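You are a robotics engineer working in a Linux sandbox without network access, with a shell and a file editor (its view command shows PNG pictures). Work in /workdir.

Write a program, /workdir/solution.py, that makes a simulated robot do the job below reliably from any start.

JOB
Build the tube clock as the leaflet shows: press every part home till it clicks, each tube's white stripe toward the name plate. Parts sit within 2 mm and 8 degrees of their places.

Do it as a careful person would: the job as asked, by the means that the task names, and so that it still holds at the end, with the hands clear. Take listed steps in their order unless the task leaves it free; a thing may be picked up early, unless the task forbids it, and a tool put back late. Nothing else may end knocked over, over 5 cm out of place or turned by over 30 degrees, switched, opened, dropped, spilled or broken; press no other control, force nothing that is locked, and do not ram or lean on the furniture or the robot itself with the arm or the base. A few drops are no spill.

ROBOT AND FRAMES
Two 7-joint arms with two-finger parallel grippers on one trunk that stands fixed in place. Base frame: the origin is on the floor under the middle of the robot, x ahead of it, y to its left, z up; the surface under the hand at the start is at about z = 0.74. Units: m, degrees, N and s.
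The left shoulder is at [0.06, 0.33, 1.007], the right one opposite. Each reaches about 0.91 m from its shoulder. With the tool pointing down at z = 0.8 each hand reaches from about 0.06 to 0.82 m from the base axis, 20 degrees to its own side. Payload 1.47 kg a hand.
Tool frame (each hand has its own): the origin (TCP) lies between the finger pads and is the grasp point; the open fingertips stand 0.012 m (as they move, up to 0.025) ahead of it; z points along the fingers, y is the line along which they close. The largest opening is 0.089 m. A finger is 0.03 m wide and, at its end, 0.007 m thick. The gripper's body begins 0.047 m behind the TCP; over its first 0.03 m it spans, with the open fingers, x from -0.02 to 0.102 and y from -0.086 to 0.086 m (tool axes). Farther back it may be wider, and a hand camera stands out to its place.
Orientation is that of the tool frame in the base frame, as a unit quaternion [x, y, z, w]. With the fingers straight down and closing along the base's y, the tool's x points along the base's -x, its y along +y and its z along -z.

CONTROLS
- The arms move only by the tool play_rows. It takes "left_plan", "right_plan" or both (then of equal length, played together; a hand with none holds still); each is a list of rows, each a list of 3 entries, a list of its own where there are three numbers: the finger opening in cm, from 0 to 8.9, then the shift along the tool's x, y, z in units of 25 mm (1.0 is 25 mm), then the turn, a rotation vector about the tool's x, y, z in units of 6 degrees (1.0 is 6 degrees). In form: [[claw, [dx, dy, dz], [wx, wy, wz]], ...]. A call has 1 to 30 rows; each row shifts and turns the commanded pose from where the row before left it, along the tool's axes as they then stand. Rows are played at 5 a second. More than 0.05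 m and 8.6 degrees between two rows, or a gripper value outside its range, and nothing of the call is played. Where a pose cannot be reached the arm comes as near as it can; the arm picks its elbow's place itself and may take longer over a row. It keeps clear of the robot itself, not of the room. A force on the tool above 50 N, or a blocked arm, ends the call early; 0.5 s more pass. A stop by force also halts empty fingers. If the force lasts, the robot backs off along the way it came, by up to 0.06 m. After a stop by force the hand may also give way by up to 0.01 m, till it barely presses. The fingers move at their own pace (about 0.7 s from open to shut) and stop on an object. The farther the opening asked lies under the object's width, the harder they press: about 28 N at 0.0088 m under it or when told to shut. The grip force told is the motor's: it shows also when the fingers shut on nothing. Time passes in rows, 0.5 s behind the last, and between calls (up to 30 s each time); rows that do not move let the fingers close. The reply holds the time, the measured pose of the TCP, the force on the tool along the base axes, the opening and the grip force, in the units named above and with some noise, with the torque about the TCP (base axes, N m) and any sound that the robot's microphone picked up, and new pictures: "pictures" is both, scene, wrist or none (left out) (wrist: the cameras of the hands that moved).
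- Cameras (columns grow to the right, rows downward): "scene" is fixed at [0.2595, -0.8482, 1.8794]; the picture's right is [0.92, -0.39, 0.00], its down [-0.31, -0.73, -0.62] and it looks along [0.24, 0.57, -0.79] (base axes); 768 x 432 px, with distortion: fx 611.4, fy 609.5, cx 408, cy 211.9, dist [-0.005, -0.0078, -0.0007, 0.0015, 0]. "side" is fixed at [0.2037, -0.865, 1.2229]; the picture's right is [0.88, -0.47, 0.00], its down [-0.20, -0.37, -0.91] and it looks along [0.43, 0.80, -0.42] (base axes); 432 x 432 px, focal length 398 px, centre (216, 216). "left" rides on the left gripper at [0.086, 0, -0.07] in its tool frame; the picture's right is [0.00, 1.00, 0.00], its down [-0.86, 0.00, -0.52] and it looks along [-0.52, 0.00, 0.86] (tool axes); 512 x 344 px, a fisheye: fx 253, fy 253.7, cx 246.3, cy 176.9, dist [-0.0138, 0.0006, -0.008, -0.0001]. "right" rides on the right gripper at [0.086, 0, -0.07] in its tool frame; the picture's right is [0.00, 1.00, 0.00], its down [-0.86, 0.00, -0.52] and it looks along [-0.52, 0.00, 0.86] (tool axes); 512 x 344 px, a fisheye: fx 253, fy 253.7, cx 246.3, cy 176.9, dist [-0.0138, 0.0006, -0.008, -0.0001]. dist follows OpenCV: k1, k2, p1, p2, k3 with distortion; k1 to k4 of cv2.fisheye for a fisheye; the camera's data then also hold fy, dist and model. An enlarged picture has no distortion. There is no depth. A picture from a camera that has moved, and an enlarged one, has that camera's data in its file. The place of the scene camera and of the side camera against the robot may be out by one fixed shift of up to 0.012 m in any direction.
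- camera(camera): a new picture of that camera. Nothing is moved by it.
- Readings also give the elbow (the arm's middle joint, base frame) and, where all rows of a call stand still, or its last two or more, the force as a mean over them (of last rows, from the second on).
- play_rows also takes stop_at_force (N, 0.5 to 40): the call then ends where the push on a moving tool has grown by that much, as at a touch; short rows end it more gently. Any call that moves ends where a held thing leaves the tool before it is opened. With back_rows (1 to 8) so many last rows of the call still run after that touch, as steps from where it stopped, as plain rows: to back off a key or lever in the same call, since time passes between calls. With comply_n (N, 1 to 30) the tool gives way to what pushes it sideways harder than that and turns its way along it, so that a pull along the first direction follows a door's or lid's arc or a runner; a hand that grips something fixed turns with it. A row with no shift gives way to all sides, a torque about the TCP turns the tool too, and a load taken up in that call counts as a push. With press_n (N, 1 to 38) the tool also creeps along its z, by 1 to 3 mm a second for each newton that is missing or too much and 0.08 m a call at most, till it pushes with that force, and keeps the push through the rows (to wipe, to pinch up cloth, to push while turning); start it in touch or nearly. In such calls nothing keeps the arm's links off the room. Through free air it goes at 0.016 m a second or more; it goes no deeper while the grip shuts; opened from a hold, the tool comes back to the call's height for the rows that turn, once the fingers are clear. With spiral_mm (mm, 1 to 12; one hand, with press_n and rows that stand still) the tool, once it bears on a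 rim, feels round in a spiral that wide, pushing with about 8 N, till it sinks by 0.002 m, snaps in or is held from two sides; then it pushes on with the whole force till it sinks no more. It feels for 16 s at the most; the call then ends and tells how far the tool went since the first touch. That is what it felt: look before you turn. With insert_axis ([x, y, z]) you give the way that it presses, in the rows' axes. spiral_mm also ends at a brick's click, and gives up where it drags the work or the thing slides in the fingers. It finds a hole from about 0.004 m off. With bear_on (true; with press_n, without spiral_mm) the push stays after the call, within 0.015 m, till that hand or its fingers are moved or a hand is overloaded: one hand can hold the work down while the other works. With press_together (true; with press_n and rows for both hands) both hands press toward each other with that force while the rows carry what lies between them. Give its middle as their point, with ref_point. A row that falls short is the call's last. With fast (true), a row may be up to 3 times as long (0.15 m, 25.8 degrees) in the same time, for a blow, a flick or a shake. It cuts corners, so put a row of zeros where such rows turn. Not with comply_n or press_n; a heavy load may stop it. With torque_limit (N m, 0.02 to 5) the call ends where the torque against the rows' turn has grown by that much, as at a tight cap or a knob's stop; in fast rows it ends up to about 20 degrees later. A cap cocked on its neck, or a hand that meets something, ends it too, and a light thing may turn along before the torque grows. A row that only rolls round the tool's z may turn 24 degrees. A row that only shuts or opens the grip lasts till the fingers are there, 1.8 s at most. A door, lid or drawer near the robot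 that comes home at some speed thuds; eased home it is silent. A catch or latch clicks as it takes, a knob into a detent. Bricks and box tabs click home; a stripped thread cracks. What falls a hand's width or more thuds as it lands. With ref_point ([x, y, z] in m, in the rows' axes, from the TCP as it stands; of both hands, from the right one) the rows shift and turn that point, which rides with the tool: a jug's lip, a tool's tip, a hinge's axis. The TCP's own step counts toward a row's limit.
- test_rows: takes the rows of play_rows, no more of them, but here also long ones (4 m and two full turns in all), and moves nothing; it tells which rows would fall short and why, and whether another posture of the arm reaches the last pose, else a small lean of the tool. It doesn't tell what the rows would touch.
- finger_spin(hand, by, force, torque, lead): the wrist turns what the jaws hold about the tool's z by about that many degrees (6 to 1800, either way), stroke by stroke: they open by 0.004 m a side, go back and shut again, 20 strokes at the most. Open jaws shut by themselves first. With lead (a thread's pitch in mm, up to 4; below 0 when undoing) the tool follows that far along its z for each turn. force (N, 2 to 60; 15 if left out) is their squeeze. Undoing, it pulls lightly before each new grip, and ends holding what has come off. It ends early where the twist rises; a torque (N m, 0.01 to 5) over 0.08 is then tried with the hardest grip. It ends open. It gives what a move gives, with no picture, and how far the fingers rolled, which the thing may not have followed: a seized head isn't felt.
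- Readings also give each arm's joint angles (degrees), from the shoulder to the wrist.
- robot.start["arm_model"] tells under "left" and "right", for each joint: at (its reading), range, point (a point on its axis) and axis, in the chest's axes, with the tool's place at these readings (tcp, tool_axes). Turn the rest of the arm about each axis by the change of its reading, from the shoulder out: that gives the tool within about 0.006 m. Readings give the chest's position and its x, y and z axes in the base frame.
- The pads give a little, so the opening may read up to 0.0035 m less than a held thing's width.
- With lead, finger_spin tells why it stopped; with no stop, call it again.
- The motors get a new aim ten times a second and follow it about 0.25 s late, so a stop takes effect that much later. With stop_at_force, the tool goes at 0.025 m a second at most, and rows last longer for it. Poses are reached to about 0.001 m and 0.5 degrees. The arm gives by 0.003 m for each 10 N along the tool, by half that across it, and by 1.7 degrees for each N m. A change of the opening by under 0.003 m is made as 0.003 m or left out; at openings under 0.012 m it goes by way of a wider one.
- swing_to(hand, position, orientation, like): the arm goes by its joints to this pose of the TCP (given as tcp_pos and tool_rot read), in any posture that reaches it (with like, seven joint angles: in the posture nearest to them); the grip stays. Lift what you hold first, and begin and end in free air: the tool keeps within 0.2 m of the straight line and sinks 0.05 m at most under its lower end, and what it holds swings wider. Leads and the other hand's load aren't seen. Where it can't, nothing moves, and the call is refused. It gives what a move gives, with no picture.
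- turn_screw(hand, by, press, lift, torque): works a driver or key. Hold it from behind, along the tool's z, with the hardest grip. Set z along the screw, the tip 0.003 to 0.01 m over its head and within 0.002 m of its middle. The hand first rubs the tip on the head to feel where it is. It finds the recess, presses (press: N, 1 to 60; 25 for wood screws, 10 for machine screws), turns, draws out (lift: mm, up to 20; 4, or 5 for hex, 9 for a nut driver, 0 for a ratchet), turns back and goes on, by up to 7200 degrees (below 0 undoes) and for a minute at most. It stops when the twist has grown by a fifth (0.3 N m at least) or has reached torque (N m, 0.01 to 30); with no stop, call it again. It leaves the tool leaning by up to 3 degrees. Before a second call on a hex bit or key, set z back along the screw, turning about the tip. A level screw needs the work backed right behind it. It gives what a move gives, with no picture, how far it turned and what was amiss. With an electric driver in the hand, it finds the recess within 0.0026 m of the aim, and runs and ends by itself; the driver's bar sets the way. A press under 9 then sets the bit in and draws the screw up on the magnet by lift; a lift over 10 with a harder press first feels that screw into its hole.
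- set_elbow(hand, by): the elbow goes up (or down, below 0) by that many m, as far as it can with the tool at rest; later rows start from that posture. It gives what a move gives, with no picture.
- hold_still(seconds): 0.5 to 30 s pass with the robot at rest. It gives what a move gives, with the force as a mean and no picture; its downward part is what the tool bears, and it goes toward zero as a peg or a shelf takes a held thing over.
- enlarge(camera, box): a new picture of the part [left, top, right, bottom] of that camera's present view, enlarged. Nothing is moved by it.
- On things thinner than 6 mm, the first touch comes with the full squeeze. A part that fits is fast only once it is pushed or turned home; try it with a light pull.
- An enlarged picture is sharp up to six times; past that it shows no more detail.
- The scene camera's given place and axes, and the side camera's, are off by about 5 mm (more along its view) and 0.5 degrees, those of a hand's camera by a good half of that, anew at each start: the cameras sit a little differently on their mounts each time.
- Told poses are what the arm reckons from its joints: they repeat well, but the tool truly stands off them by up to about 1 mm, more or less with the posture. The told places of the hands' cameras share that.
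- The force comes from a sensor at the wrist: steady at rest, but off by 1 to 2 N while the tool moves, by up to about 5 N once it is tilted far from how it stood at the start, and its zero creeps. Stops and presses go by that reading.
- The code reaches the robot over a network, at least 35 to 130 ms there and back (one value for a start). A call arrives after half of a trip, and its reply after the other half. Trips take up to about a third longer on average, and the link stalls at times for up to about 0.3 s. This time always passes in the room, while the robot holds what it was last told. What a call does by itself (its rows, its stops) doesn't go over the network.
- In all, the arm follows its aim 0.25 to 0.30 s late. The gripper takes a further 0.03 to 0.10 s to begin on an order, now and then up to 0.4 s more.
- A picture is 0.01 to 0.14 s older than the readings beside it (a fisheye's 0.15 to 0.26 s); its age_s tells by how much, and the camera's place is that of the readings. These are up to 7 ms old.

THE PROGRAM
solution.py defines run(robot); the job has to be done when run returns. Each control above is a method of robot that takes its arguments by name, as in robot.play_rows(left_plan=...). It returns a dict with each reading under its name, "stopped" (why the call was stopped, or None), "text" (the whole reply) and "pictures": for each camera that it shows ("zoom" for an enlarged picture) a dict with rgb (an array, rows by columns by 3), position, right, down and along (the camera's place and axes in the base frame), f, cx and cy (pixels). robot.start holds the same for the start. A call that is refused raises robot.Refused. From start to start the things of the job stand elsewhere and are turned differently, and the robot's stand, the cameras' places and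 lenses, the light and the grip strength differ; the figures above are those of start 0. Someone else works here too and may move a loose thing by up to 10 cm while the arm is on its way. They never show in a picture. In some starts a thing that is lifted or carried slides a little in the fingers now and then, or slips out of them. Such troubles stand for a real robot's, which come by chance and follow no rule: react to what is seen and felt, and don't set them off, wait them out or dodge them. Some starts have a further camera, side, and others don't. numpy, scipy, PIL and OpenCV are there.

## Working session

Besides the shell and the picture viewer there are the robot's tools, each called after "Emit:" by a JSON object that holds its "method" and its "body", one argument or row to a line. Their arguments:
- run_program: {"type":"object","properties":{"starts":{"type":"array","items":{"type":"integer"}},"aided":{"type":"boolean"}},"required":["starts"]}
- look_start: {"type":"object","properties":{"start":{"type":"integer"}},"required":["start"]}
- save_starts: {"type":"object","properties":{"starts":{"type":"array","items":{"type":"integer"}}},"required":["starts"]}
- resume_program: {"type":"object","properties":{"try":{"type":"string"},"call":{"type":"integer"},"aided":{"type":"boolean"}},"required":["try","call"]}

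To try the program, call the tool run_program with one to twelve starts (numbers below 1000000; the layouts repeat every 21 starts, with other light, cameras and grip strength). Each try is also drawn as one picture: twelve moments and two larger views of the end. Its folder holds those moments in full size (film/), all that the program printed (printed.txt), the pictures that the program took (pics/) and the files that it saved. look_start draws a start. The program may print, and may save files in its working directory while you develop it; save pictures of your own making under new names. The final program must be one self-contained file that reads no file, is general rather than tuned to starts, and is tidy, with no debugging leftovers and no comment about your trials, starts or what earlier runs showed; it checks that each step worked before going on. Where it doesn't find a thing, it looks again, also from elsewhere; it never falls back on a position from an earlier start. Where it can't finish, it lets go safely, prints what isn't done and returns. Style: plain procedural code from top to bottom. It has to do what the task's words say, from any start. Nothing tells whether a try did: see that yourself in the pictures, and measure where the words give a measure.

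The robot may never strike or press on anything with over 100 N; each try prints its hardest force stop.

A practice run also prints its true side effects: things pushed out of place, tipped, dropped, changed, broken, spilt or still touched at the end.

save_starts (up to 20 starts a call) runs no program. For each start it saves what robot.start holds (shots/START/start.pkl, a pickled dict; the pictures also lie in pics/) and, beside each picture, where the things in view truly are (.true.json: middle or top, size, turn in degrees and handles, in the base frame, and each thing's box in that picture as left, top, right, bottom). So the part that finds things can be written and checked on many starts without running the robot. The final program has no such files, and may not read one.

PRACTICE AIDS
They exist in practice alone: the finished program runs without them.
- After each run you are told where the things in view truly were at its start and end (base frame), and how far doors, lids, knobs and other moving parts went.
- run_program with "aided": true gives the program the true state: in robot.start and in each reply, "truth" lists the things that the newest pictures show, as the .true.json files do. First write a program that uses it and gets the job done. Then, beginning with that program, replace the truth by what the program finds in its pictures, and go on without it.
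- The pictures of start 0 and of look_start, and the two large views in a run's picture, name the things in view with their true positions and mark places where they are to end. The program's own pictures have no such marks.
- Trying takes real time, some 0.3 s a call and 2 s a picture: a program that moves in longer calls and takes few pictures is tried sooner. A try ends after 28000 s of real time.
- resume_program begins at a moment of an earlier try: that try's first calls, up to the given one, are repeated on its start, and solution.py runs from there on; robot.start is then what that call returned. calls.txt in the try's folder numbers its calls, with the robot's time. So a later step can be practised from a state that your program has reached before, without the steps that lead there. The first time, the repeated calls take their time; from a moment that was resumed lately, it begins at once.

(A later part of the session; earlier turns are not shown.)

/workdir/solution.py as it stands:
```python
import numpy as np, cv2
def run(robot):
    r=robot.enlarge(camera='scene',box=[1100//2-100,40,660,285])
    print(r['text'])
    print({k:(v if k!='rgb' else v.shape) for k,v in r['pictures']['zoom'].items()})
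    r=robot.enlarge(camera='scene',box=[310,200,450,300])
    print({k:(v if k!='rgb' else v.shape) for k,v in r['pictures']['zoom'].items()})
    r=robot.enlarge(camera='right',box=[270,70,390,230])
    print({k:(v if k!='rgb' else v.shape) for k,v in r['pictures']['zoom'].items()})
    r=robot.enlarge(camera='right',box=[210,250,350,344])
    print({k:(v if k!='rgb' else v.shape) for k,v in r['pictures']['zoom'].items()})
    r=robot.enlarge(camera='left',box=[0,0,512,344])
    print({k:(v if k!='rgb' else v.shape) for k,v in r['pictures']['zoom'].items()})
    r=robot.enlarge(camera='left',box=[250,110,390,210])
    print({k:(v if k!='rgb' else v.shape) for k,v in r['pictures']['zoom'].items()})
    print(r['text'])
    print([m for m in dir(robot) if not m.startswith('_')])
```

View /workdir/runs/002_start0/pics/006_zoom.png

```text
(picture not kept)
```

View /workdir/runs/002_start0/film.png

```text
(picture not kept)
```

```bash
cd /workdir; mkdir -p dev; cat > dev/lib0.py <<'EOF'
import numpy as np, cv2, pickle, os, time
from scipy.spatial.transform import Rotation as Rot
S={}
def note(r):
    for h in ('left','right'):
        if h+'_tcp_pos' in r:
            S[h]=dict(p=np.array(r[h+'_tcp_pos']),R=Rot.from_quat(r[h+'_tool_rot']).as_matrix(),gap=r[h+'_finger_gap'],q=r.get(h+'_joint angles'),f=np.array(r[h+'_ft_force']),claw=S.get(h,{}).get('claw',8.9))
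    return r
def down(yaw,pitch=0):
    R=np.array([[-1,0,0],[0,1,0],[0,0,-1.]])
    return Rot.from_euler('z',yaw,degrees=True).as_matrix()@Rot.from_euler('y',-pitch,degrees=True).as_matrix()@R
def rows_to(p0,R0,p1,R1,claw,step=0.04,ang=8):
    rv=Rot.from_matrix(R0.T@R1).as_rotvec()
    n=max(1,int(np.ceil(np.linalg.norm(p1-p0)/step)),int(np.ceil(np.degrees(np.linalg.norm(rv))/ang)))
    rows=[];R=R0
    for i in range(n):
        rows.append([claw,list(map(float,R.T@(p1-p0)/n/0.025)),list(map(float,np.degrees(rv)/n/6))])
        R=R@Rot.from_rotvec(rv/n).as_matrix()
    return rows
def goto(robot,h,p,R=None,claw=None,step=0.04,**kw):
    s=S[h]
    if R is None: R=s['R']
    if claw is None: claw=s['claw']
    s['claw']=claw
    rows=rows_to(s['p'],s['R'],np.array(p,float),R,claw,step)
    for i in range(0,len(rows),30):
        r=note(robot.play_rows(**{h+'_plan':rows[i:i+30]},**kw))
    return r
def project(pic,P):
    d=np.asarray(P,float)-pic['position']
    x,y,z=d@pic['right'],d@pic['down'],d@pic['along']
    if pic.get('model')=='fisheye':
        r=np.hypot(x,y); th=np.arctan2(r,z); k=pic['dist']
        td=th*(1+k[0]*th**2+k[1]*th**4+k[2]*th**6+k[3]*th**8)
        s=td/np.maximum(r,1e-9)
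        return np.stack([pic['cx']+pic['f']*x*s,pic['cy']+pic['fy']*y*s],-1)
    return np.stack([pic['cx']+pic['f']*x/z,pic['cy']+pic.get('fy',pic['f'])*y/z],-1)
def zoom_at(robot,h,pic,P,half):
    u,v=project(pic,P)
    box=[max(0,u-half),max(0,v-half),min(512,u+half),min(344,v+half)]
    return robot.enlarge(camera=h,box=[int(b) for b in box])['pictures']['zoom']
EOF
cat dev/lib0.py > solution.py; cat >> solution.py <<'EOF'
def run(robot):
    print(os.getcwd())
    note(robot.start)
    r=goto(robot,'left',[0.45,0.35,1.05],down(0))
    print(r['text'])
    t=time.time()
    r=goto(robot,'right',[0.68,-0.07,1.03],down(0,5),pictures='wrist')
    print(r['text'],time.time()-t)
    pic=r['pictures']['right']
    for box in ([120,60,380,330],[130,80,260,210],[250,80,380,210],[130,190,260,320],[250,190,380,320]):
        t=time.time()
        robot.enlarge(camera='right',box=box)
        print(time.time()-t)
EOF
```

```text
(no output)
```

Emit:
{"method": "run_program", "body": {
  "starts": [0]
}}

```text
start 0: the program ran to its end; ended at 5 s after 7 calls; force stops 0; side effects: none; picture: runs/003_start0/film.png
truly, at the start (base frame, m): clock plinth middle [0.509, -0.105, 0.76], turned 171.0 degrees; logic module middle [0.586, 0.33, 0.748], turned 147.0 degrees; timer module middle [0.495, 0.333, 0.748], turned -121.0 degrees; power module middle [0.576, 0.217, 0.75], turned 42.0 degrees; buzzer module middle [0.646, 0.057, 0.749], turned -125.0 degrees; smoked hood middle [0.537, -0.404, 0.753], turned 123.0 degrees; brass knob middle [0.805, 0.215, 0.748], turned 93.0 degrees; brass knob middle [0.577, 0.026, 0.748], turned -66.0 degrees; dot lamp middle [0.751, 0.018, 0.762], turned 46.0 degrees; dot lamp middle [0.695, -0.495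, 0.762], turned 112.0 degrees; glow tube middle [0.747, 0.193, 0.771], turned 167.0 degrees; glow tube middle [0.6, 0.157, 0.771], turned 21.0 degrees; glow tube middle [0.724, -0.157, 0.771], turned 3.0 degrees; glow tube middle [0.777, -0.327, 0.771], turned -5.0 degrees; glow tube middle [0.748, -0.27, 0.771], turned -137.0 degrees; glow tube middle [0.602, -0.228, 0.771], turned 122.0 degrees
truly, at the end (base frame, m): clock plinth middle [0.509, -0.105, 0.76], turned 171.0 degrees; logic module middle [0.586, 0.33, 0.748], turned 147.0 degrees; timer module middle [0.495, 0.333, 0.748], turned -121.0 degrees; power module middle [0.576, 0.217, 0.75], turned 42.0 degrees; buzzer module middle [0.646, 0.057, 0.749], turned -125.0 degrees; smoked hood middle [0.537, -0.404, 0.753], turned 123.0 degrees; brass knob middle [0.805, 0.215, 0.748], turned 93.0 degrees; brass knob middle [0.577, 0.026, 0.748], turned -66.0 degrees; dot lamp middle [0.751, 0.018, 0.762], turned 46.0 degrees; dot lamp middle [0.695, -0.495, 0.762], turned 112.0 degrees; glow tube middle [0.747, 0.193, 0.771], turned 167.0 degrees; glow tube middle [0.6, 0.157, 0.771], turned 21.0 degrees; glow tube middle [0.724, -0.157, 0.771], turned 3.0 degrees; glow tube middle [0.777, -0.327, 0.771], turned -5.0 degrees; glow tube middle [0.748, -0.27, 0.771], turned -137.0 degrees; glow tube middle [0.602, -0.228, 0.771], turned 122.0 degrees
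/workdir/runs/003_start0
time: 1.9
left_tcp_pos: [0.45, 0.3504, 1.0495]
left_tool_rot: [0.0, 1.0, -0.001, -0.001]
left_ft_force: [-0.1, -0.4, -0.2]
left_wrist_torque: [0.05, -0.02, 0.0]
left_finger_gap: 0.0887
left_grip_force: 0.0
left_joint angles: [29.2, -19.7, -27.4, 120.7, -9.0, 77.1, -174.8]
left_elbow: [0.024, 0.378, 1.299]
right_tcp_pos: [0.3837, -0.2588, 1.0939]
right_tool_rot: [0.001, 1.0, -0.002, 0.0]
right_ft_force: [0.2, 0.0, -0.2]
right_wrist_torque: [-0.02, 0.03, -0.01]
right_finger_gap: 0.0887
right_grip_force: 0.0
right_joint angles: [74.7, -42.6, -40.5, 120.9, -26.3, 93.7, -139.2]
right_elbow: [0.0483, -0.5019, 1.25]
left joints allow a turn about the tool's z of: [0.0, -360.0]
chest position: [0.0001, -0.0, 1.007]
chest axes: [[1.0, 0.0001, 0.0], [-0.0001, 1.0, 0.0], [0.0, 0.0, 1.0]]
time: 4.3
left_tcp_pos: [0.4498, 0.3496, 1.0494]
left_tool_rot: [0.0, 1.0, 0.0, -0.001]
left_ft_force: [-0.1, -0.1, 0.2]
left_wrist_torque: [0.01, -0.01, 0.01]
left_finger_gap: 0.0887
left_grip_force: 0.0
left_joint angles: [29.2, -19.7, -27.2, 120.8, -9.1, 77.1, -174.6]
left_elbow: [0.024, 0.378, 1.299]
right_tcp_pos: [0.6802, -0.0696, 1.0307]
right_tool_rot: [-0.001, 0.999, -0.002, 0.043]
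right_ft_force: [-0.1, 0.1, 0.3]
right_wrist_torque: [0.01, -0.03, 0.0]
right_finger_gap: 0.0887
right_grip_force: 0.0
right_joint angles: [44.2, 50.3, -51.9, 44.9, 36.5, 91.9, -169.9]
right_elbow: [0.265, -0.1881, 1.1691]
right joints allow a turn about the tool's z of: [350.0, -10.0]
chest position: [0.0001, -0.0, 1.007]
chest axes: [[1.0, 0.0, 0.0], [0.0, 1.0, 0.0], [0.0, 0.0, 1.0]] 2.4682555198669434
0.7180657386779785
0.6261634826660156
0.613274097442627
0.5754241943359375
0.541562557220459
```

```bash
cd /workdir; cat > dev/mont.py <<'EOF'
import sys,cv2,numpy as np
# usage: mont.py out cols size files...
out,cols,size=sys.argv[1],int(sys.argv[2]),int(sys.argv[3])
ims=[]
for f in sys.argv[4:]:
    im=cv2.imread(f)
    s=size/max(im.shape[:2]); im=cv2.resize(im,None,fx=s,fy=s,interpolation=cv2.INTER_AREA if s<1 else cv2.INTER_CUBIC)
    cv2.putText(im,f.split('/')[-1][:-4],(3,14),0,0.45,(0,255,255),1)
    ims.append(im)
H=max(i.shape[0] for i in ims);W=max(i.shape[1] for i in ims)
rows=(len(ims)+cols-1)//cols
M=np.zeros((rows*H,cols*W,3),np.uint8)
for k,i in enumerate(ims):
    M[k//cols*H:k//cols*H+i.shape[0],k%cols*W:k%cols*W+i.shape[1]]=i
cv2.imwrite(out,M)
EOF
ls runs/003_start0/pics; python3 dev/mont.py v/a.png 3 512 runs/003_start0/pics/00[2-7]*.png
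```

```text
000_left.json
000_left.png
000_right.json
000_right.png
000_scene.json
000_scene.png
000_side.json
000_side.png
002_right.json
002_right.png
003_zoom.json
003_zoom.png
004_zoom.json
004_zoom.png
005_zoom.json
005_zoom.png
006_zoom.json
006_zoom.png
007_zoom.json
007_zoom.png
```

View /workdir/v/a.png

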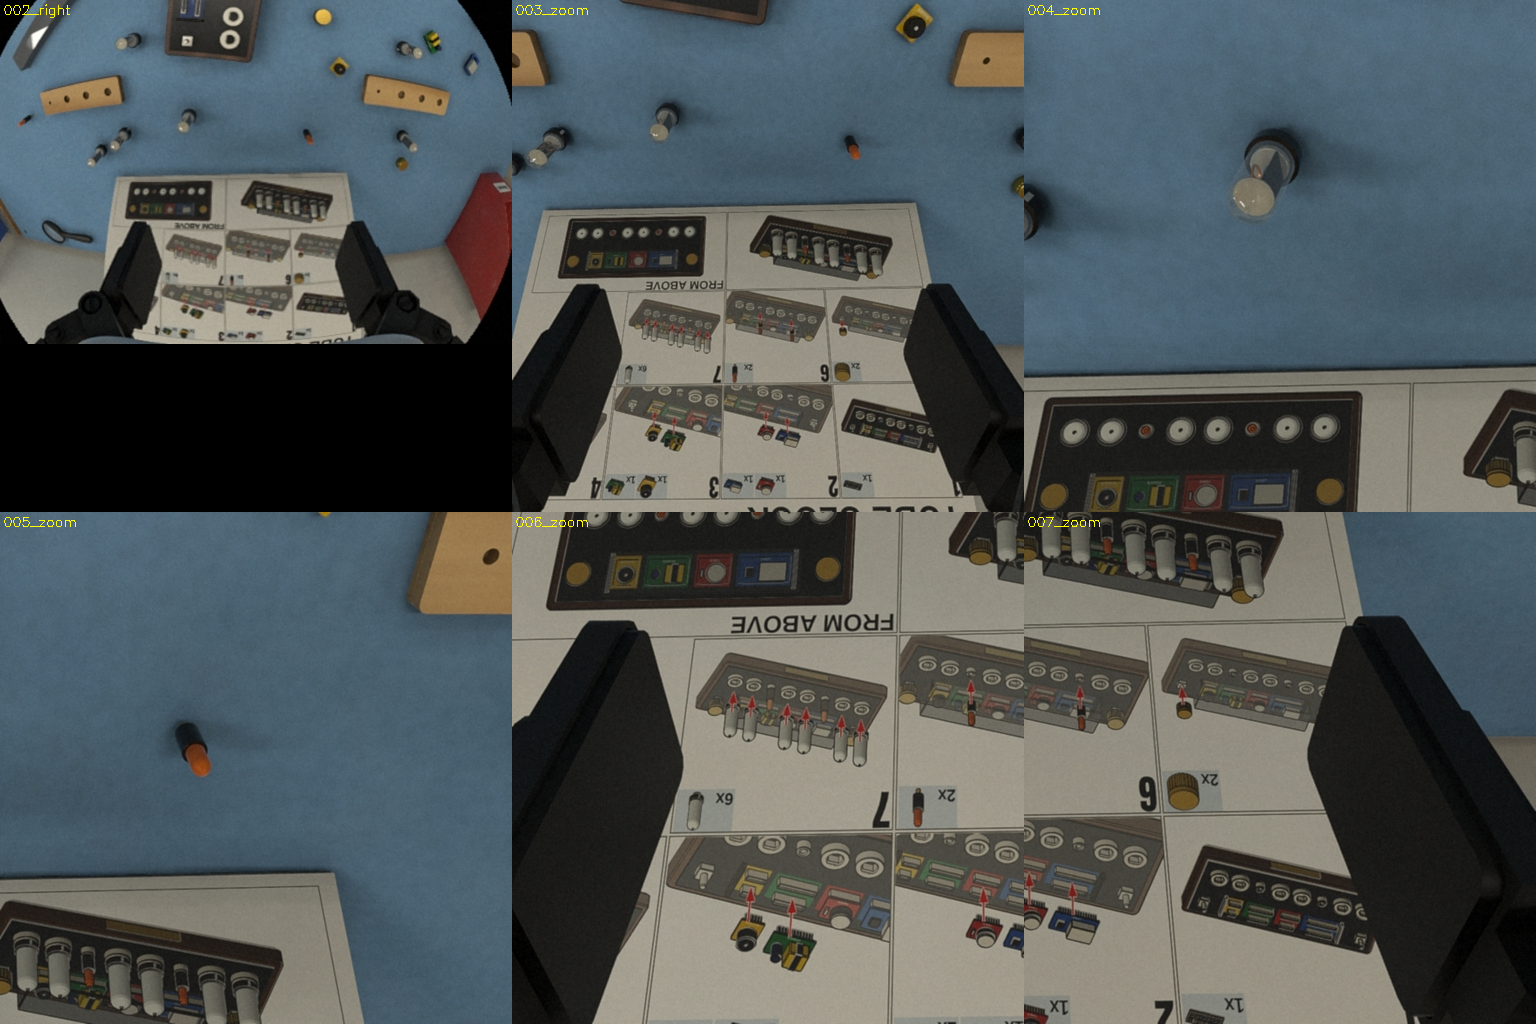

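```bash
cd /workdir; cat dev/lib0.py > solution.py; cat >> solution.py <<'EOF'
CAM=np.array([0.086,0,-0.07]); AL=np.array([-0.515,0,0.857])
def view(robot,h,P,yaw,pitch,dist,half,name):
    R=down(yaw,pitch)
    al=R@np.array([-0.3,0,0.954])
    cam=np.array(P)-al*dist
    p=cam-R@CAM
    if p[2]<0.83: print('low',name,p)
    goto(robot,h,[S[h]['p'][0],S[h]['p'][1],max(S[h]['p'][2],0.86)])
    r=goto(robot,h,p,R)
    r=note(robot.hold_still(seconds=0.5))
    pic=robot.camera(camera=h)['pictures'][h]
    z=zoom_at(robot,h,pic,P,half)
    print(name,np.round(S[h]['p']-p,4),r['stopped'],S[h]['q'])
    cv2.imwrite(name+'.png',z['rgb'][...,::-1]); pickle.dump((pic,z),open(name+'.pkl','wb'))
def run(robot):
    note(robot.start)
    r=goto(robot,'left',[0.45,0.35,1.05],down(0))
    for i,y in enumerate((0.02,-0.08,-0.17)):
        r=goto(robot,'right',[0.73,y,1.0],down(0,30),pictures='wrist')
        robot.enlarge(camera='right',box=[160,20,340,200])
        robot.enlarge(camera='right',box=[160,140,340,320])
    goto(robot,'right',[0.6,-0.1,1.0],down(0))
    view(robot,'right',[0.509,-0.105,0.77],80,-10,0.22,150,'pl0')
    view(robot,'right',[0.509,-0.105,0.77],0,-10,0.24,150,'pl1')
    goto(robot,'right',[0.45,-0.3,1.0],down(0))
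    view(robot,'right',[0.537,-0.404,0.753],30,10,0.22,110,'hood0')
    view(robot,'right',[0.602,-0.228,0.771],0,30,0.2,50,'tube0')
    view(robot,'right',[0.602,-0.228,0.771],90,30,0.2,50,'tube1')
    view(robot,'right',[0.602,-0.228,0.771],90,-17,0.2,50,'tube2')
    view(robot,'right',[0.695,-0.495,0.762],0,30,0.2,45,'dot0')
    goto(robot,'right',[0.45,-0.3,1.0],down(0))
    for n,P in (('timer',[0.495,0.333,0.748]),('logic',[0.586,0.33,0.748]),('power',[0.576,0.217,0.75]),('buzz',[0.646,0.057,0.749]),('knob',[0.577,0.026,0.748])):
        view(robot,'left',P,-30,-17,0.19,45,n+'0')
        view(robot,'left',P,-30,25,0.2,45,n+'1')
        view(robot,'left',P,-110,25,0.2,45,n+'2')
EOF
```

```text
(no output)
```

Emit:
{"method": "run_program", "body": {
  "starts": [0]
}}

```text
start 0: the program ran to its end; ended at 105 s after 123 calls; force stops 0; side effects: none; picture: runs/004_start0/film.png
truly, at the start (base frame, m): clock plinth middle [0.509, -0.105, 0.76], turned 171.0 degrees; logic module middle [0.586, 0.33, 0.748], turned 147.0 degrees; timer module middle [0.495, 0.333, 0.748], turned -121.0 degrees; power module middle [0.576, 0.217, 0.75], turned 42.0 degrees; buzzer module middle [0.646, 0.057, 0.749], turned -125.0 degrees; smoked hood middle [0.537, -0.404, 0.753], turned 123.0 degrees; brass knob middle [0.805, 0.215, 0.748], turned 93.0 degrees; brass knob middle [0.577, 0.026, 0.748], turned -66.0 degrees; dot lamp middle [0.751, 0.018, 0.762], turned 46.0 degrees; dot lamp middle [0.695, -0.495, 0.762], turned 112.0 degrees; glow tube middle [0.747, 0.193, 0.771], turned 167.0 degrees; glow tube middle [0.6, 0.157, 0.771], turned 21.0 degrees; glow tube middle [0.724, -0.157, 0.771], turned 3.0 degrees; glow tube middle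 [0.777, -0.327, 0.771], turned -5.0 degrees; glow tube middle [0.748, -0.27, 0.771], turned -137.0 degrees; glow tube middle [0.602, -0.228, 0.771], turned 122.0 degrees
truly, at the end (base frame, m): clock plinth middle [0.509, -0.105, 0.76], turned 171.0 degrees; logic module middle [0.586, 0.33, 0.748], turned 147.0 degrees; timer module middle [0.495, 0.333, 0.748], turned -121.0 degrees; power module middle [0.576, 0.217, 0.75], turned 42.0 degrees; buzzer module middle [0.646, 0.057, 0.749], turned -125.0 degrees; smoked hood middle [0.537, -0.404, 0.753], turned 123.0 degrees; brass knob middle [0.805, 0.215, 0.748], turned 93.0 degrees; brass knob middle [0.577, 0.026, 0.748], turned -66.0 degrees; dot lamp middle [0.751, 0.018, 0.762], turned 46.0 degrees; dot lamp middle [0.695, -0.495, 0.762], turned 112.0 degrees; glow tube middle [0.747, 0.193, 0.771], turned 167.0 degrees; glow tube middle [0.6, 0.157, 0.771], turned 21.0 degrees; glow tube middle [0.724, -0.157, 0.771], turned 3.0 degrees; glow tube middle [0.777, -0.327, 0.771], turned -5.0 degrees; glow tube middle [0.748, -0.27, 0.771], turned -137.0 degrees; glow tube middle [0.602, -0.228, 0.771], turned 122.0 degrees
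pl0 [ 0.0123 -0.0053  0.0124] None [-19.3, 88.5, 113.0, 91.6, -87.7, 121.7, -175.4]
pl1 [-0.0013 -0.0007  0.0001] None [-24.9, 90.7, 115.8, 86.9, -81.8, 120.0, -113.8]
hood0 [-0.     -0.0004  0.0003] None [-81.5, 100.5, 113.3, 122.5, -88.3, 105.4, -170.9]
tube0 [-0.0007  0.0005  0.0004] None [-66.6, 95.5, 104.9, 135.6, -111.0, 92.1, -115.0]
tube1 [-0.0191  0.0189  0.0002] None [-74.6, 97.1, 101.8, 126.2, -91.3, 73.7, -174.6]
tube2 [-0.0187 -0.0783  0.0096] None [-74.5, 93.7, 100.7, 125.6, -89.1, 71.5, -175.3]
dot0 [0.0004 0.0004 0.0007] None [-84.5, 90.9, 98.3, 111.4, -101.4, 71.4, -152.0]
timer0 [ 0.0003  0.     -0.0001] None [132.6, -46.1, -111.7, 102.3, -45.5, 82.6, -173.7]
timer1 [0.     0.0004 0.0002] None [69.1, -56.8, -82.1, 149.5, -68.9, 41.0, -172.5]
timer2 [-0.0295 -0.0097  0.    ] None [76.3, -94.6, -79.2, 145.5, -85.3, 75.1, -175.5]
logic0 [-0.0007  0.001  -0.0002] None [144.7, -73.7, -95.9, 72.4, -71.0, 106.4, -173.4]
logic1 [ 0.0007 -0.0003 -0.0003] None [91.9, -88.1, -82.2, 130.6, -89.2, 70.3, -166.5]
logic2 [-0.0298 -0.0113 -0.0005] None [94.7, -100.1, -77.6, 128.3, -92.4, 81.3, -175.4]
power0 [-0.0008  0.0007  0.0001] None [157.4, -78.5, -90.2, 67.3, -74.6, 110.6, -164.2]
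power1 [ 0.0004 -0.0017 -0.0003] None [106.5, -91.8, -79.8, 132.9, -96.9, 76.9, -149.6]
power2 [-0.0241 -0.01    0.0002] None [107.0, -94.6, -79.6, 127.5, -89.7, 76.2, -174.8]
buzz0 [-0.0318  0.0465  0.0058] None [174.8, -79.3, -91.3, 50.6, -78.3, 102.9, -168.2]
buzz1 [ 0.0001 -0.0001  0.0002] None [139.0, -82.6, -85.8, 108.7, -97.3, 72.0, -139.8]
buzz2 [-0.0238 -0.0086  0.    ] None [138.2, -87.5, -84.2, 103.1, -88.4, 70.1, -175.3]
knob0 [-0.0002  0.0218  0.0059] None [174.7, -77.9, -92.7, 59.8, -74.8, 98.7, -162.3]
knob1 [ 0.0007 -0.      0.0001] None [137.8, -77.5, -86.5, 119.3, -96.2, 70.1, -129.1]
knob2 [-0.0188 -0.0075 -0.0004] None [136.8, -91.9, -81.2, 112.7, -90.4, 74.1, -175.1]
```

```bash
cd /workdir; R=runs/004_start0; ls $R/pics | head -40 | tr '\n' ' '; python3 - <<'EOF'
import cv2,numpy as np,glob
fs=sorted(glob.glob('/workdir/runs/004_start0/pics/*zoom.png'))[:6]
ims=[cv2.imread(f)[::-1,::-1] for f in fs]
cv2.imwrite('/workdir/v/a.png',np.vstack([np.hstack([ims[1],ims[3],ims[5]]),np.hstack([ims[0],ims[2],ims[4]])]))
EOF
python3 dev/mont.py v/b.png 3 512 $R/pl0.png $R/pl1.png $R/hood0.png $R/tube0.png $R/tube1.png $R/dot0.png
```

```text
000_left.json 000_left.png 000_right.json 000_right.png 000_scene.json 000_scene.png 000_side.json 000_side.png 002_right.json 002_right.png 003_zoom.json 003_zoom.png 004_zoom.json 004_zoom.png 006_right.json 006_right.png 007_zoom.json 007_zoom.png 008_zoom.json 008_zoom.png 009_right.json 009_right.png 010_zoom.json 010_zoom.png 011_zoom.json 011_zoom.png 017_right.json 017_right.png 018_zoom.json 018_zoom.png 023_right.json 023_right.png 024_zoom.json 024_zoom.png 030_right.json 030_right.png 031_zoom.json 031_zoom.png 036_right.json 036_right.png 
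```

View /workdir/v/a.png

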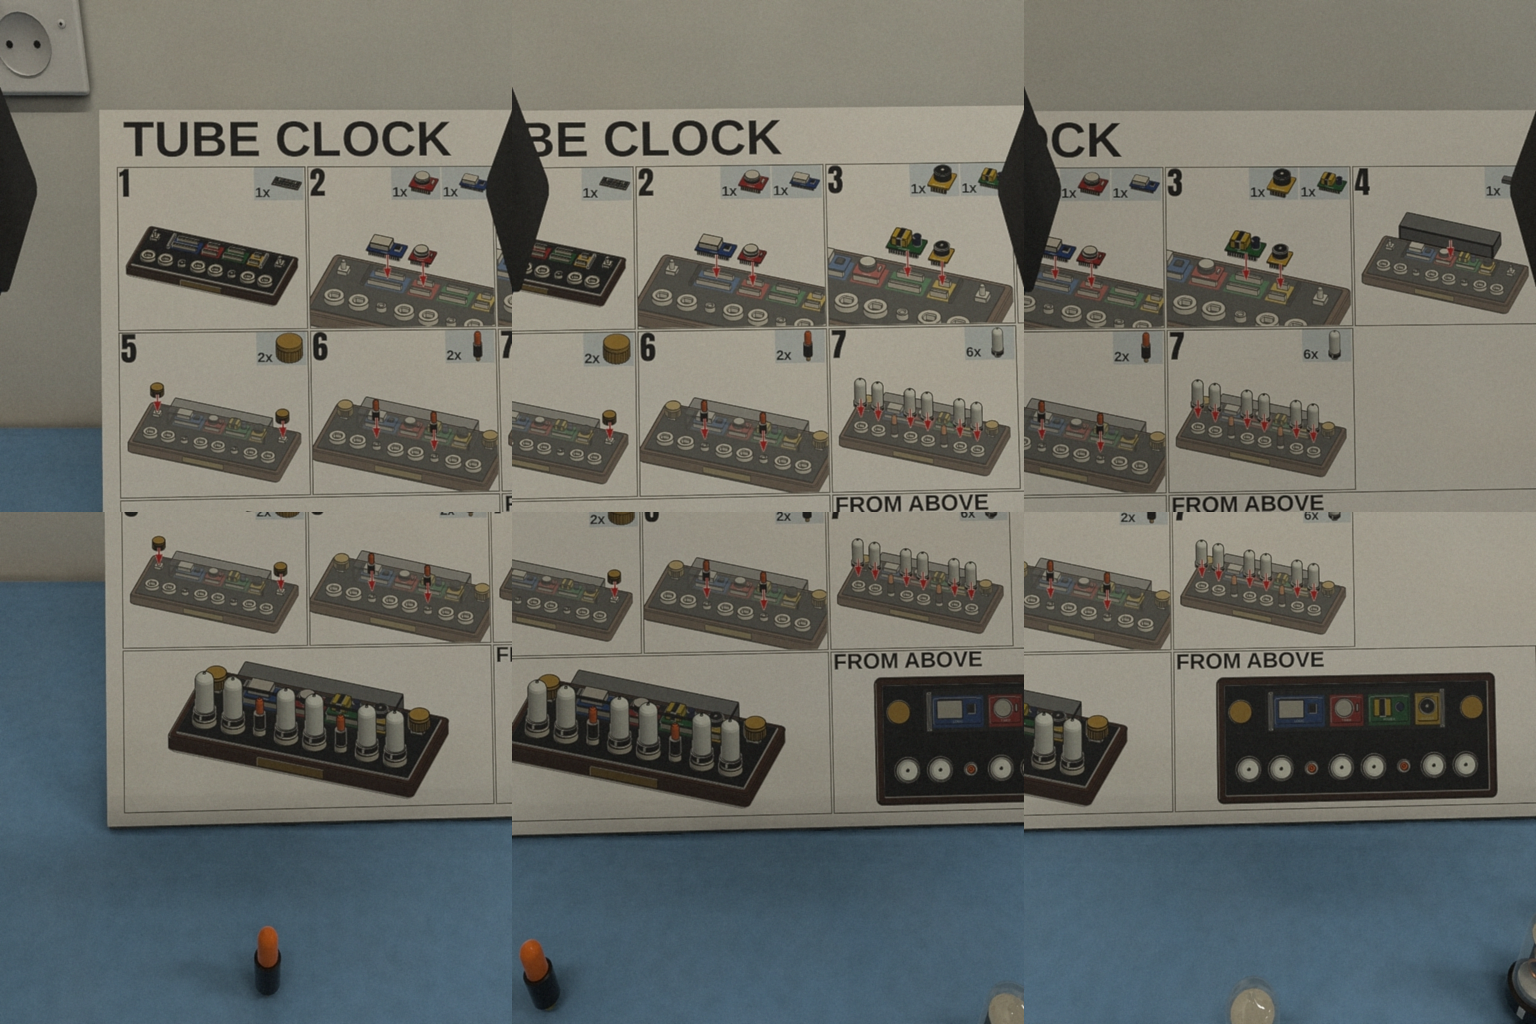

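View /workdir/v/b.png

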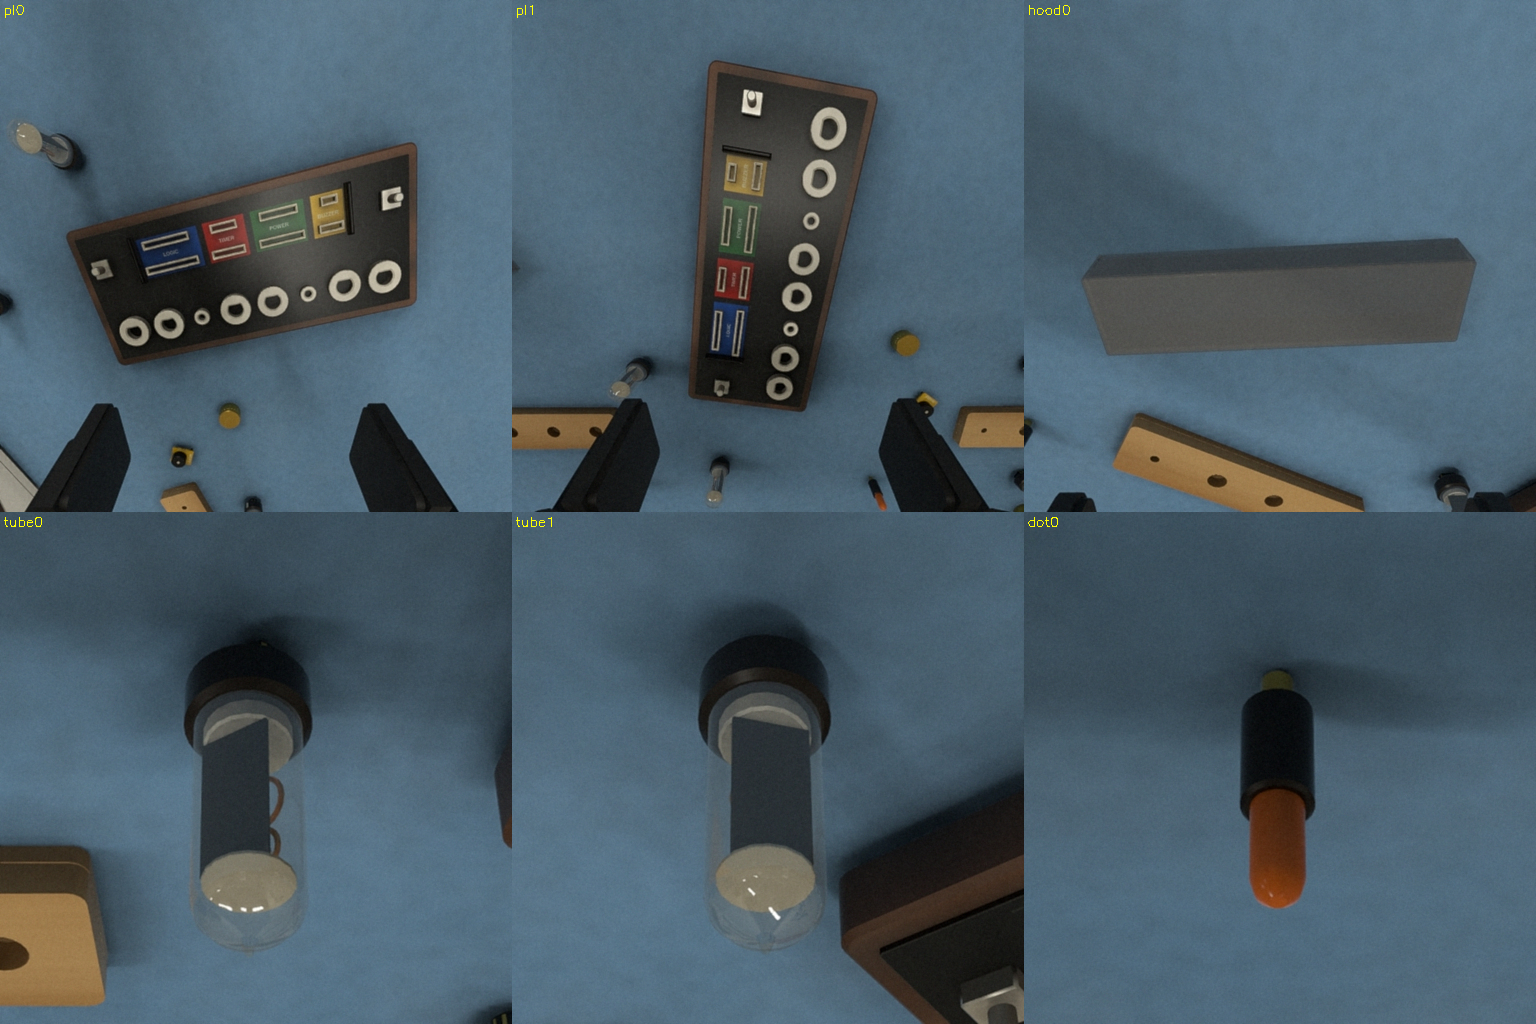

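```bash
cd /workdir; R=runs/004_start0; python3 dev/mont.py v/b.png 5 330 $R/{timer,logic,power,buzz,knob}0.png $R/{timer,logic,power,buzz,knob}1.png $R/{timer,logic,power,buzz,knob}2.png; python3 - <<'EOF'
import json,glob
for s in (15,18):
    for f in glob.glob(f'/workdir/shots/{s}/pics/*.true.json'):
        for t in json.load(open(f))['things']:
            if t['tilt']: print(s,f[-20:],t)
EOF
```

```text
15 s/000_side.true.json {'name': 'dot lamp', 'centre': [0.686, 0.222, 0.745], 'size': [0.011, 0.011, 0.043], 'yaw': 78.0, 'tilt': 90, 'foot_top_z': [0.738, 0.753], 'box': [202, 220, 213, 224]}
15 /000_scene.true.json {'name': 'dot lamp', 'centre': [0.686, 0.222, 0.745], 'size': [0.011, 0.011, 0.043], 'yaw': 78.0, 'tilt': 90, 'foot_top_z': [0.738, 0.753], 'box': [359, 315, 382, 323]}
15 /000_right.true.json {'name': 'dot lamp', 'centre': [0.686, 0.222, 0.745], 'size': [0.011, 0.011, 0.043], 'yaw': 78.0, 'tilt': 90, 'foot_top_z': [0.738, 0.753], 'box': [465, 181, 475, 196]}
15 s/000_left.true.json {'name': 'dot lamp', 'centre': [0.686, 0.222, 0.745], 'size': [0.011, 0.011, 0.043], 'yaw': 78.0, 'tilt': 90, 'foot_top_z': [0.738, 0.753], 'box': [297, 213, 306, 231]}
18 s/000_side.true.json {'name': 'dot lamp', 'centre': [0.67, -0.414, 0.764], 'size': [0.011, 0.011, 0.043], 'yaw': 14.0, 'tilt': 45, 'foot_top_z': [0.743, 0.784], 'box': [273, 285, 279, 301]}
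18 /000_scene.true.json {'name': 'dot lamp', 'centre': [0.67, -0.414, 0.764], 'size': [0.011, 0.011, 0.043], 'yaw': 14.0, 'tilt': 45, 'foot_top_z': [0.743, 0.784], 'box': [490, 317, 497, 336]}
18 /000_right.true.json {'name': 'dot lamp', 'centre': [0.67, -0.414, 0.764], 'size': [0.011, 0.011, 0.043], 'yaw': 14.0, 'tilt': 45, 'foot_top_z': [0.743, 0.784]}
18 s/000_left.true.json {'name': 'dot lamp', 'centre': [0.67, -0.414, 0.764], 'size': [0.011, 0.011, 0.043], 'yaw': 14.0, 'tilt': 45, 'foot_top_z': [0.743, 0.784], 'box': [48, 218, 52, 227]}
```

View /workdir/v/b.png

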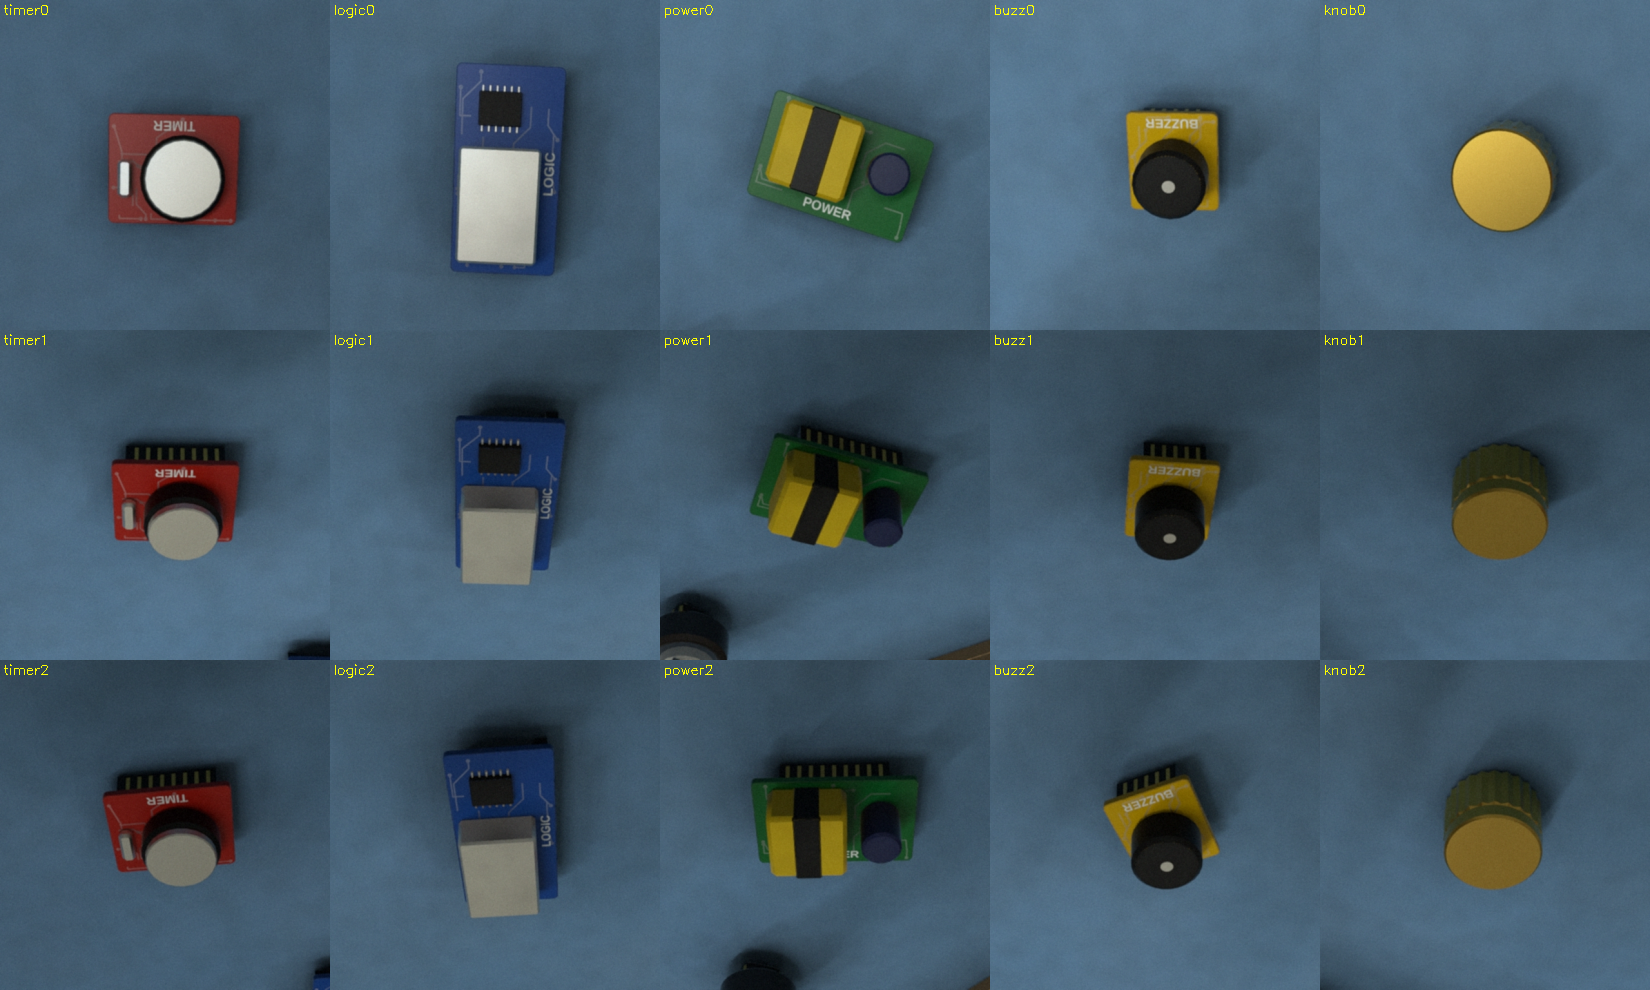

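```bash
cd /workdir; cat dev/lib0.py > solution.py; cat >> solution.py <<'EOF'
def run(robot):
    note(robot.start)
    for k in range(3):
        r=robot.camera(camera='scene')
        for t in r['truth']:
            if t['name']=='dot lamp':
                print(r['time'] if 'time' in r else '',t)
                if t['tilt'] and k!=1:
                    b=t['box']; robot.enlarge(camera='scene',box=[b[0]-50,b[1]-25,b[2]+50,b[3]+25])
        robot.hold_still(seconds=2)
EOF
```

```text
(no output)
```

Emit:
{"method": "run_program", "body": {
  "starts": [18,15],
  "aided": true
}}

```text
start 18: the program crashed; ended at 0 s after 1 calls; force stops 0; side effects: none; picture: runs/005_start18/film.png
truly, at the start (base frame, m): clock plinth middle [0.513, -0.033, 0.76], turned 74.0 degrees; logic module middle [0.547, 0.351, 0.748], turned 15.0 degrees; timer module middle [0.585, 0.177, 0.748], turned 133.0 degrees; power module middle [0.663, -0.062, 0.75], turned 101.0 degrees; buzzer module middle [0.539, 0.215, 0.749], turned 91.0 degrees; smoked hood middle [0.496, -0.419, 0.753], turned 84.0 degrees; brass knob middle [0.729, 0.315, 0.748], turned -5.0 degrees; brass knob middle [0.62, -0.221, 0.748], turned 153.0 degrees; dot lamp middle [0.767, 0.157, 0.762], turned -63.0 degrees; dot lamp middle [0.67, -0.414, 0.764], turned 14.0 degrees; glow tube middle [0.633, 0.397, 0.771], turned -107.0 degrees; glow tube middle [0.43, 0.202, 0.771], turned 1.0 degrees; glow tube middle [0.639, 0.033, 0.771], turned 69.0 degrees; glow tube middle [0.751, -0.328, 0.771], turned 175.0 degrees; glow tube middle [0.703, 0.023, 0.771], turned 24.0 degrees; glow tube middle [0.716, -0.173, 0.771], turned -40.0 degrees
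truly, at the end (base frame, m): clock plinth middle [0.513, -0.033, 0.76], turned 74.0 degrees; logic module middle [0.547, 0.351, 0.748], turned 15.0 degrees; timer module middle [0.585, 0.177, 0.748], turned 133.0 degrees; power module middle [0.663, -0.062, 0.75], turned 101.0 degrees; buzzer module middle [0.539, 0.215, 0.749], turned 91.0 degrees; smoked hood middle [0.496, -0.419, 0.753], turned 84.0 degrees; brass knob middle [0.729, 0.315, 0.748], turned -5.0 degrees; brass knob middle [0.62, -0.221, 0.748], turned 153.0 degrees; dot lamp middle [0.767, 0.157, 0.762], turned -63.0 degrees; dot lamp middle [0.67, -0.414, 0.764], turned 14.0 degrees; glow tube middle [0.633, 0.397, 0.771], turned -107.0 degrees; glow tube middle [0.43, 0.202, 0.771], turned 1.0 degrees; glow tube middle [0.639, 0.033, 0.771], turned 69.0 degrees; glow tube middle [0.751, -0.328, 0.771], turned 175.0 degrees; glow tube middle [0.703, 0.023, 0.771], turned 24.0 degrees; glow tube middle [0.716, -0.173, 0.771], turned -40.0 degrees
 {'name': 'dot lamp', 'centre': [0.767, 0.157, 0.762], 'size': [0.011, 0.011, 0.043], 'yaw': -63.0, 'tilt': 0, 'foot_top_z': [0.74, 0.783]}
 {'name': 'dot lamp', 'centre': [0.67, -0.414, 0.764], 'size': [0.011, 0.011, 0.043], 'yaw': 14.0, 'tilt': 45, 'foot_top_z': [0.743, 0.784]}
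Traceback (most recent call last):
  File "solution.py", line 50, in run
    b=t['box']; robot.enlarge(camera='scene',box=[b[0]-50,b[1]-25,b[2]+50,b[3]+25])
      ~^^^^^^^
KeyError: 'box'

start 15: the program crashed; ended at 0 s after 1 calls; force stops 0; side effects: none; picture: runs/005_start15/film.png
truly, at the start (base frame, m): clock plinth middle [0.455, -0.088, 0.76], turned -178.0 degrees; logic module middle [0.72, -0.033, 0.748], turned 10.0 degrees; timer module middle [0.517, 0.024, 0.748], turned -36.0 degrees; power module middle [0.448, 0.121, 0.75], turned -178.0 degrees; buzzer module middle [0.763, 0.331, 0.749], turned 131.0 degrees; smoked hood middle [0.442, -0.348, 0.753], turned -36.0 degrees; brass knob middle [0.835, -0.317, 0.748], turned 32.0 degrees; brass knob middle [0.652, -0.075, 0.748], turned -2.0 degrees; dot lamp middle [0.686, 0.222, 0.745], turned 78.0 degrees; dot lamp middle [0.724, -0.279, 0.762], turned 163.0 degrees; glow tube middle [0.465, 0.274, 0.771], turned -163.0 degrees; glow tube middle [0.509, 0.411, 0.771], turned -34.0 degrees; glow tube middle [0.694, 0.069, 0.771], turned 140.0 degrees; glow tube middle [0.809, -0.395, 0.771], turned -8.0 degrees; glow tube middle [0.624, -0.212, 0.771], turned -51.0 degrees; glow tube middle [0.543, -0.213, 0.771], turned 170.0 degrees
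truly, at the end (base frame, m): clock plinth middle [0.455, -0.088, 0.76], turned -178.0 degrees; logic module middle [0.72, -0.033, 0.748], turned 10.0 degrees; timer module middle [0.517, 0.024, 0.748], turned -36.0 degrees; power module middle [0.448, 0.121, 0.75], turned -178.0 degrees; buzzer module middle [0.763, 0.331, 0.749], turned 131.0 degrees; smoked hood middle [0.442, -0.348, 0.753], turned -36.0 degrees; brass knob middle [0.835, -0.317, 0.748], turned 32.0 degrees; brass knob middle [0.652, -0.075, 0.748], turned -2.0 degrees; dot lamp middle [0.686, 0.222, 0.745], turned 78.0 degrees; dot lamp middle [0.724, -0.279, 0.762], turned 163.0 degrees; glow tube middle [0.465, 0.274, 0.771], turned -163.0 degrees; glow tube middle [0.509, 0.411, 0.771], turned -34.0 degrees; glow tube middle [0.694, 0.069, 0.771], turned 140.0 degrees; glow tube middle [0.809, -0.395, 0.771], turned -8.0 degrees; glow tube middle [0.624, -0.212, 0.771], turned -51.0 degrees; glow tube middle [0.543, -0.213, 0.771], turned 170.0 degrees
 {'name': 'dot lamp', 'centre': [0.686, 0.222, 0.745], 'size': [0.011, 0.011, 0.043], 'yaw': 78.0, 'tilt': 90, 'foot_top_z': [0.738, 0.753]}
Traceback (most recent call last):
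  File "solution.py", line 50, in run
    b=t['box']; robot.enlarge(camera='scene',box=[b[0]-50,b[1]-25,b[2]+50,b[3]+25])
      ~^^^^^^^
KeyError: 'box'
```

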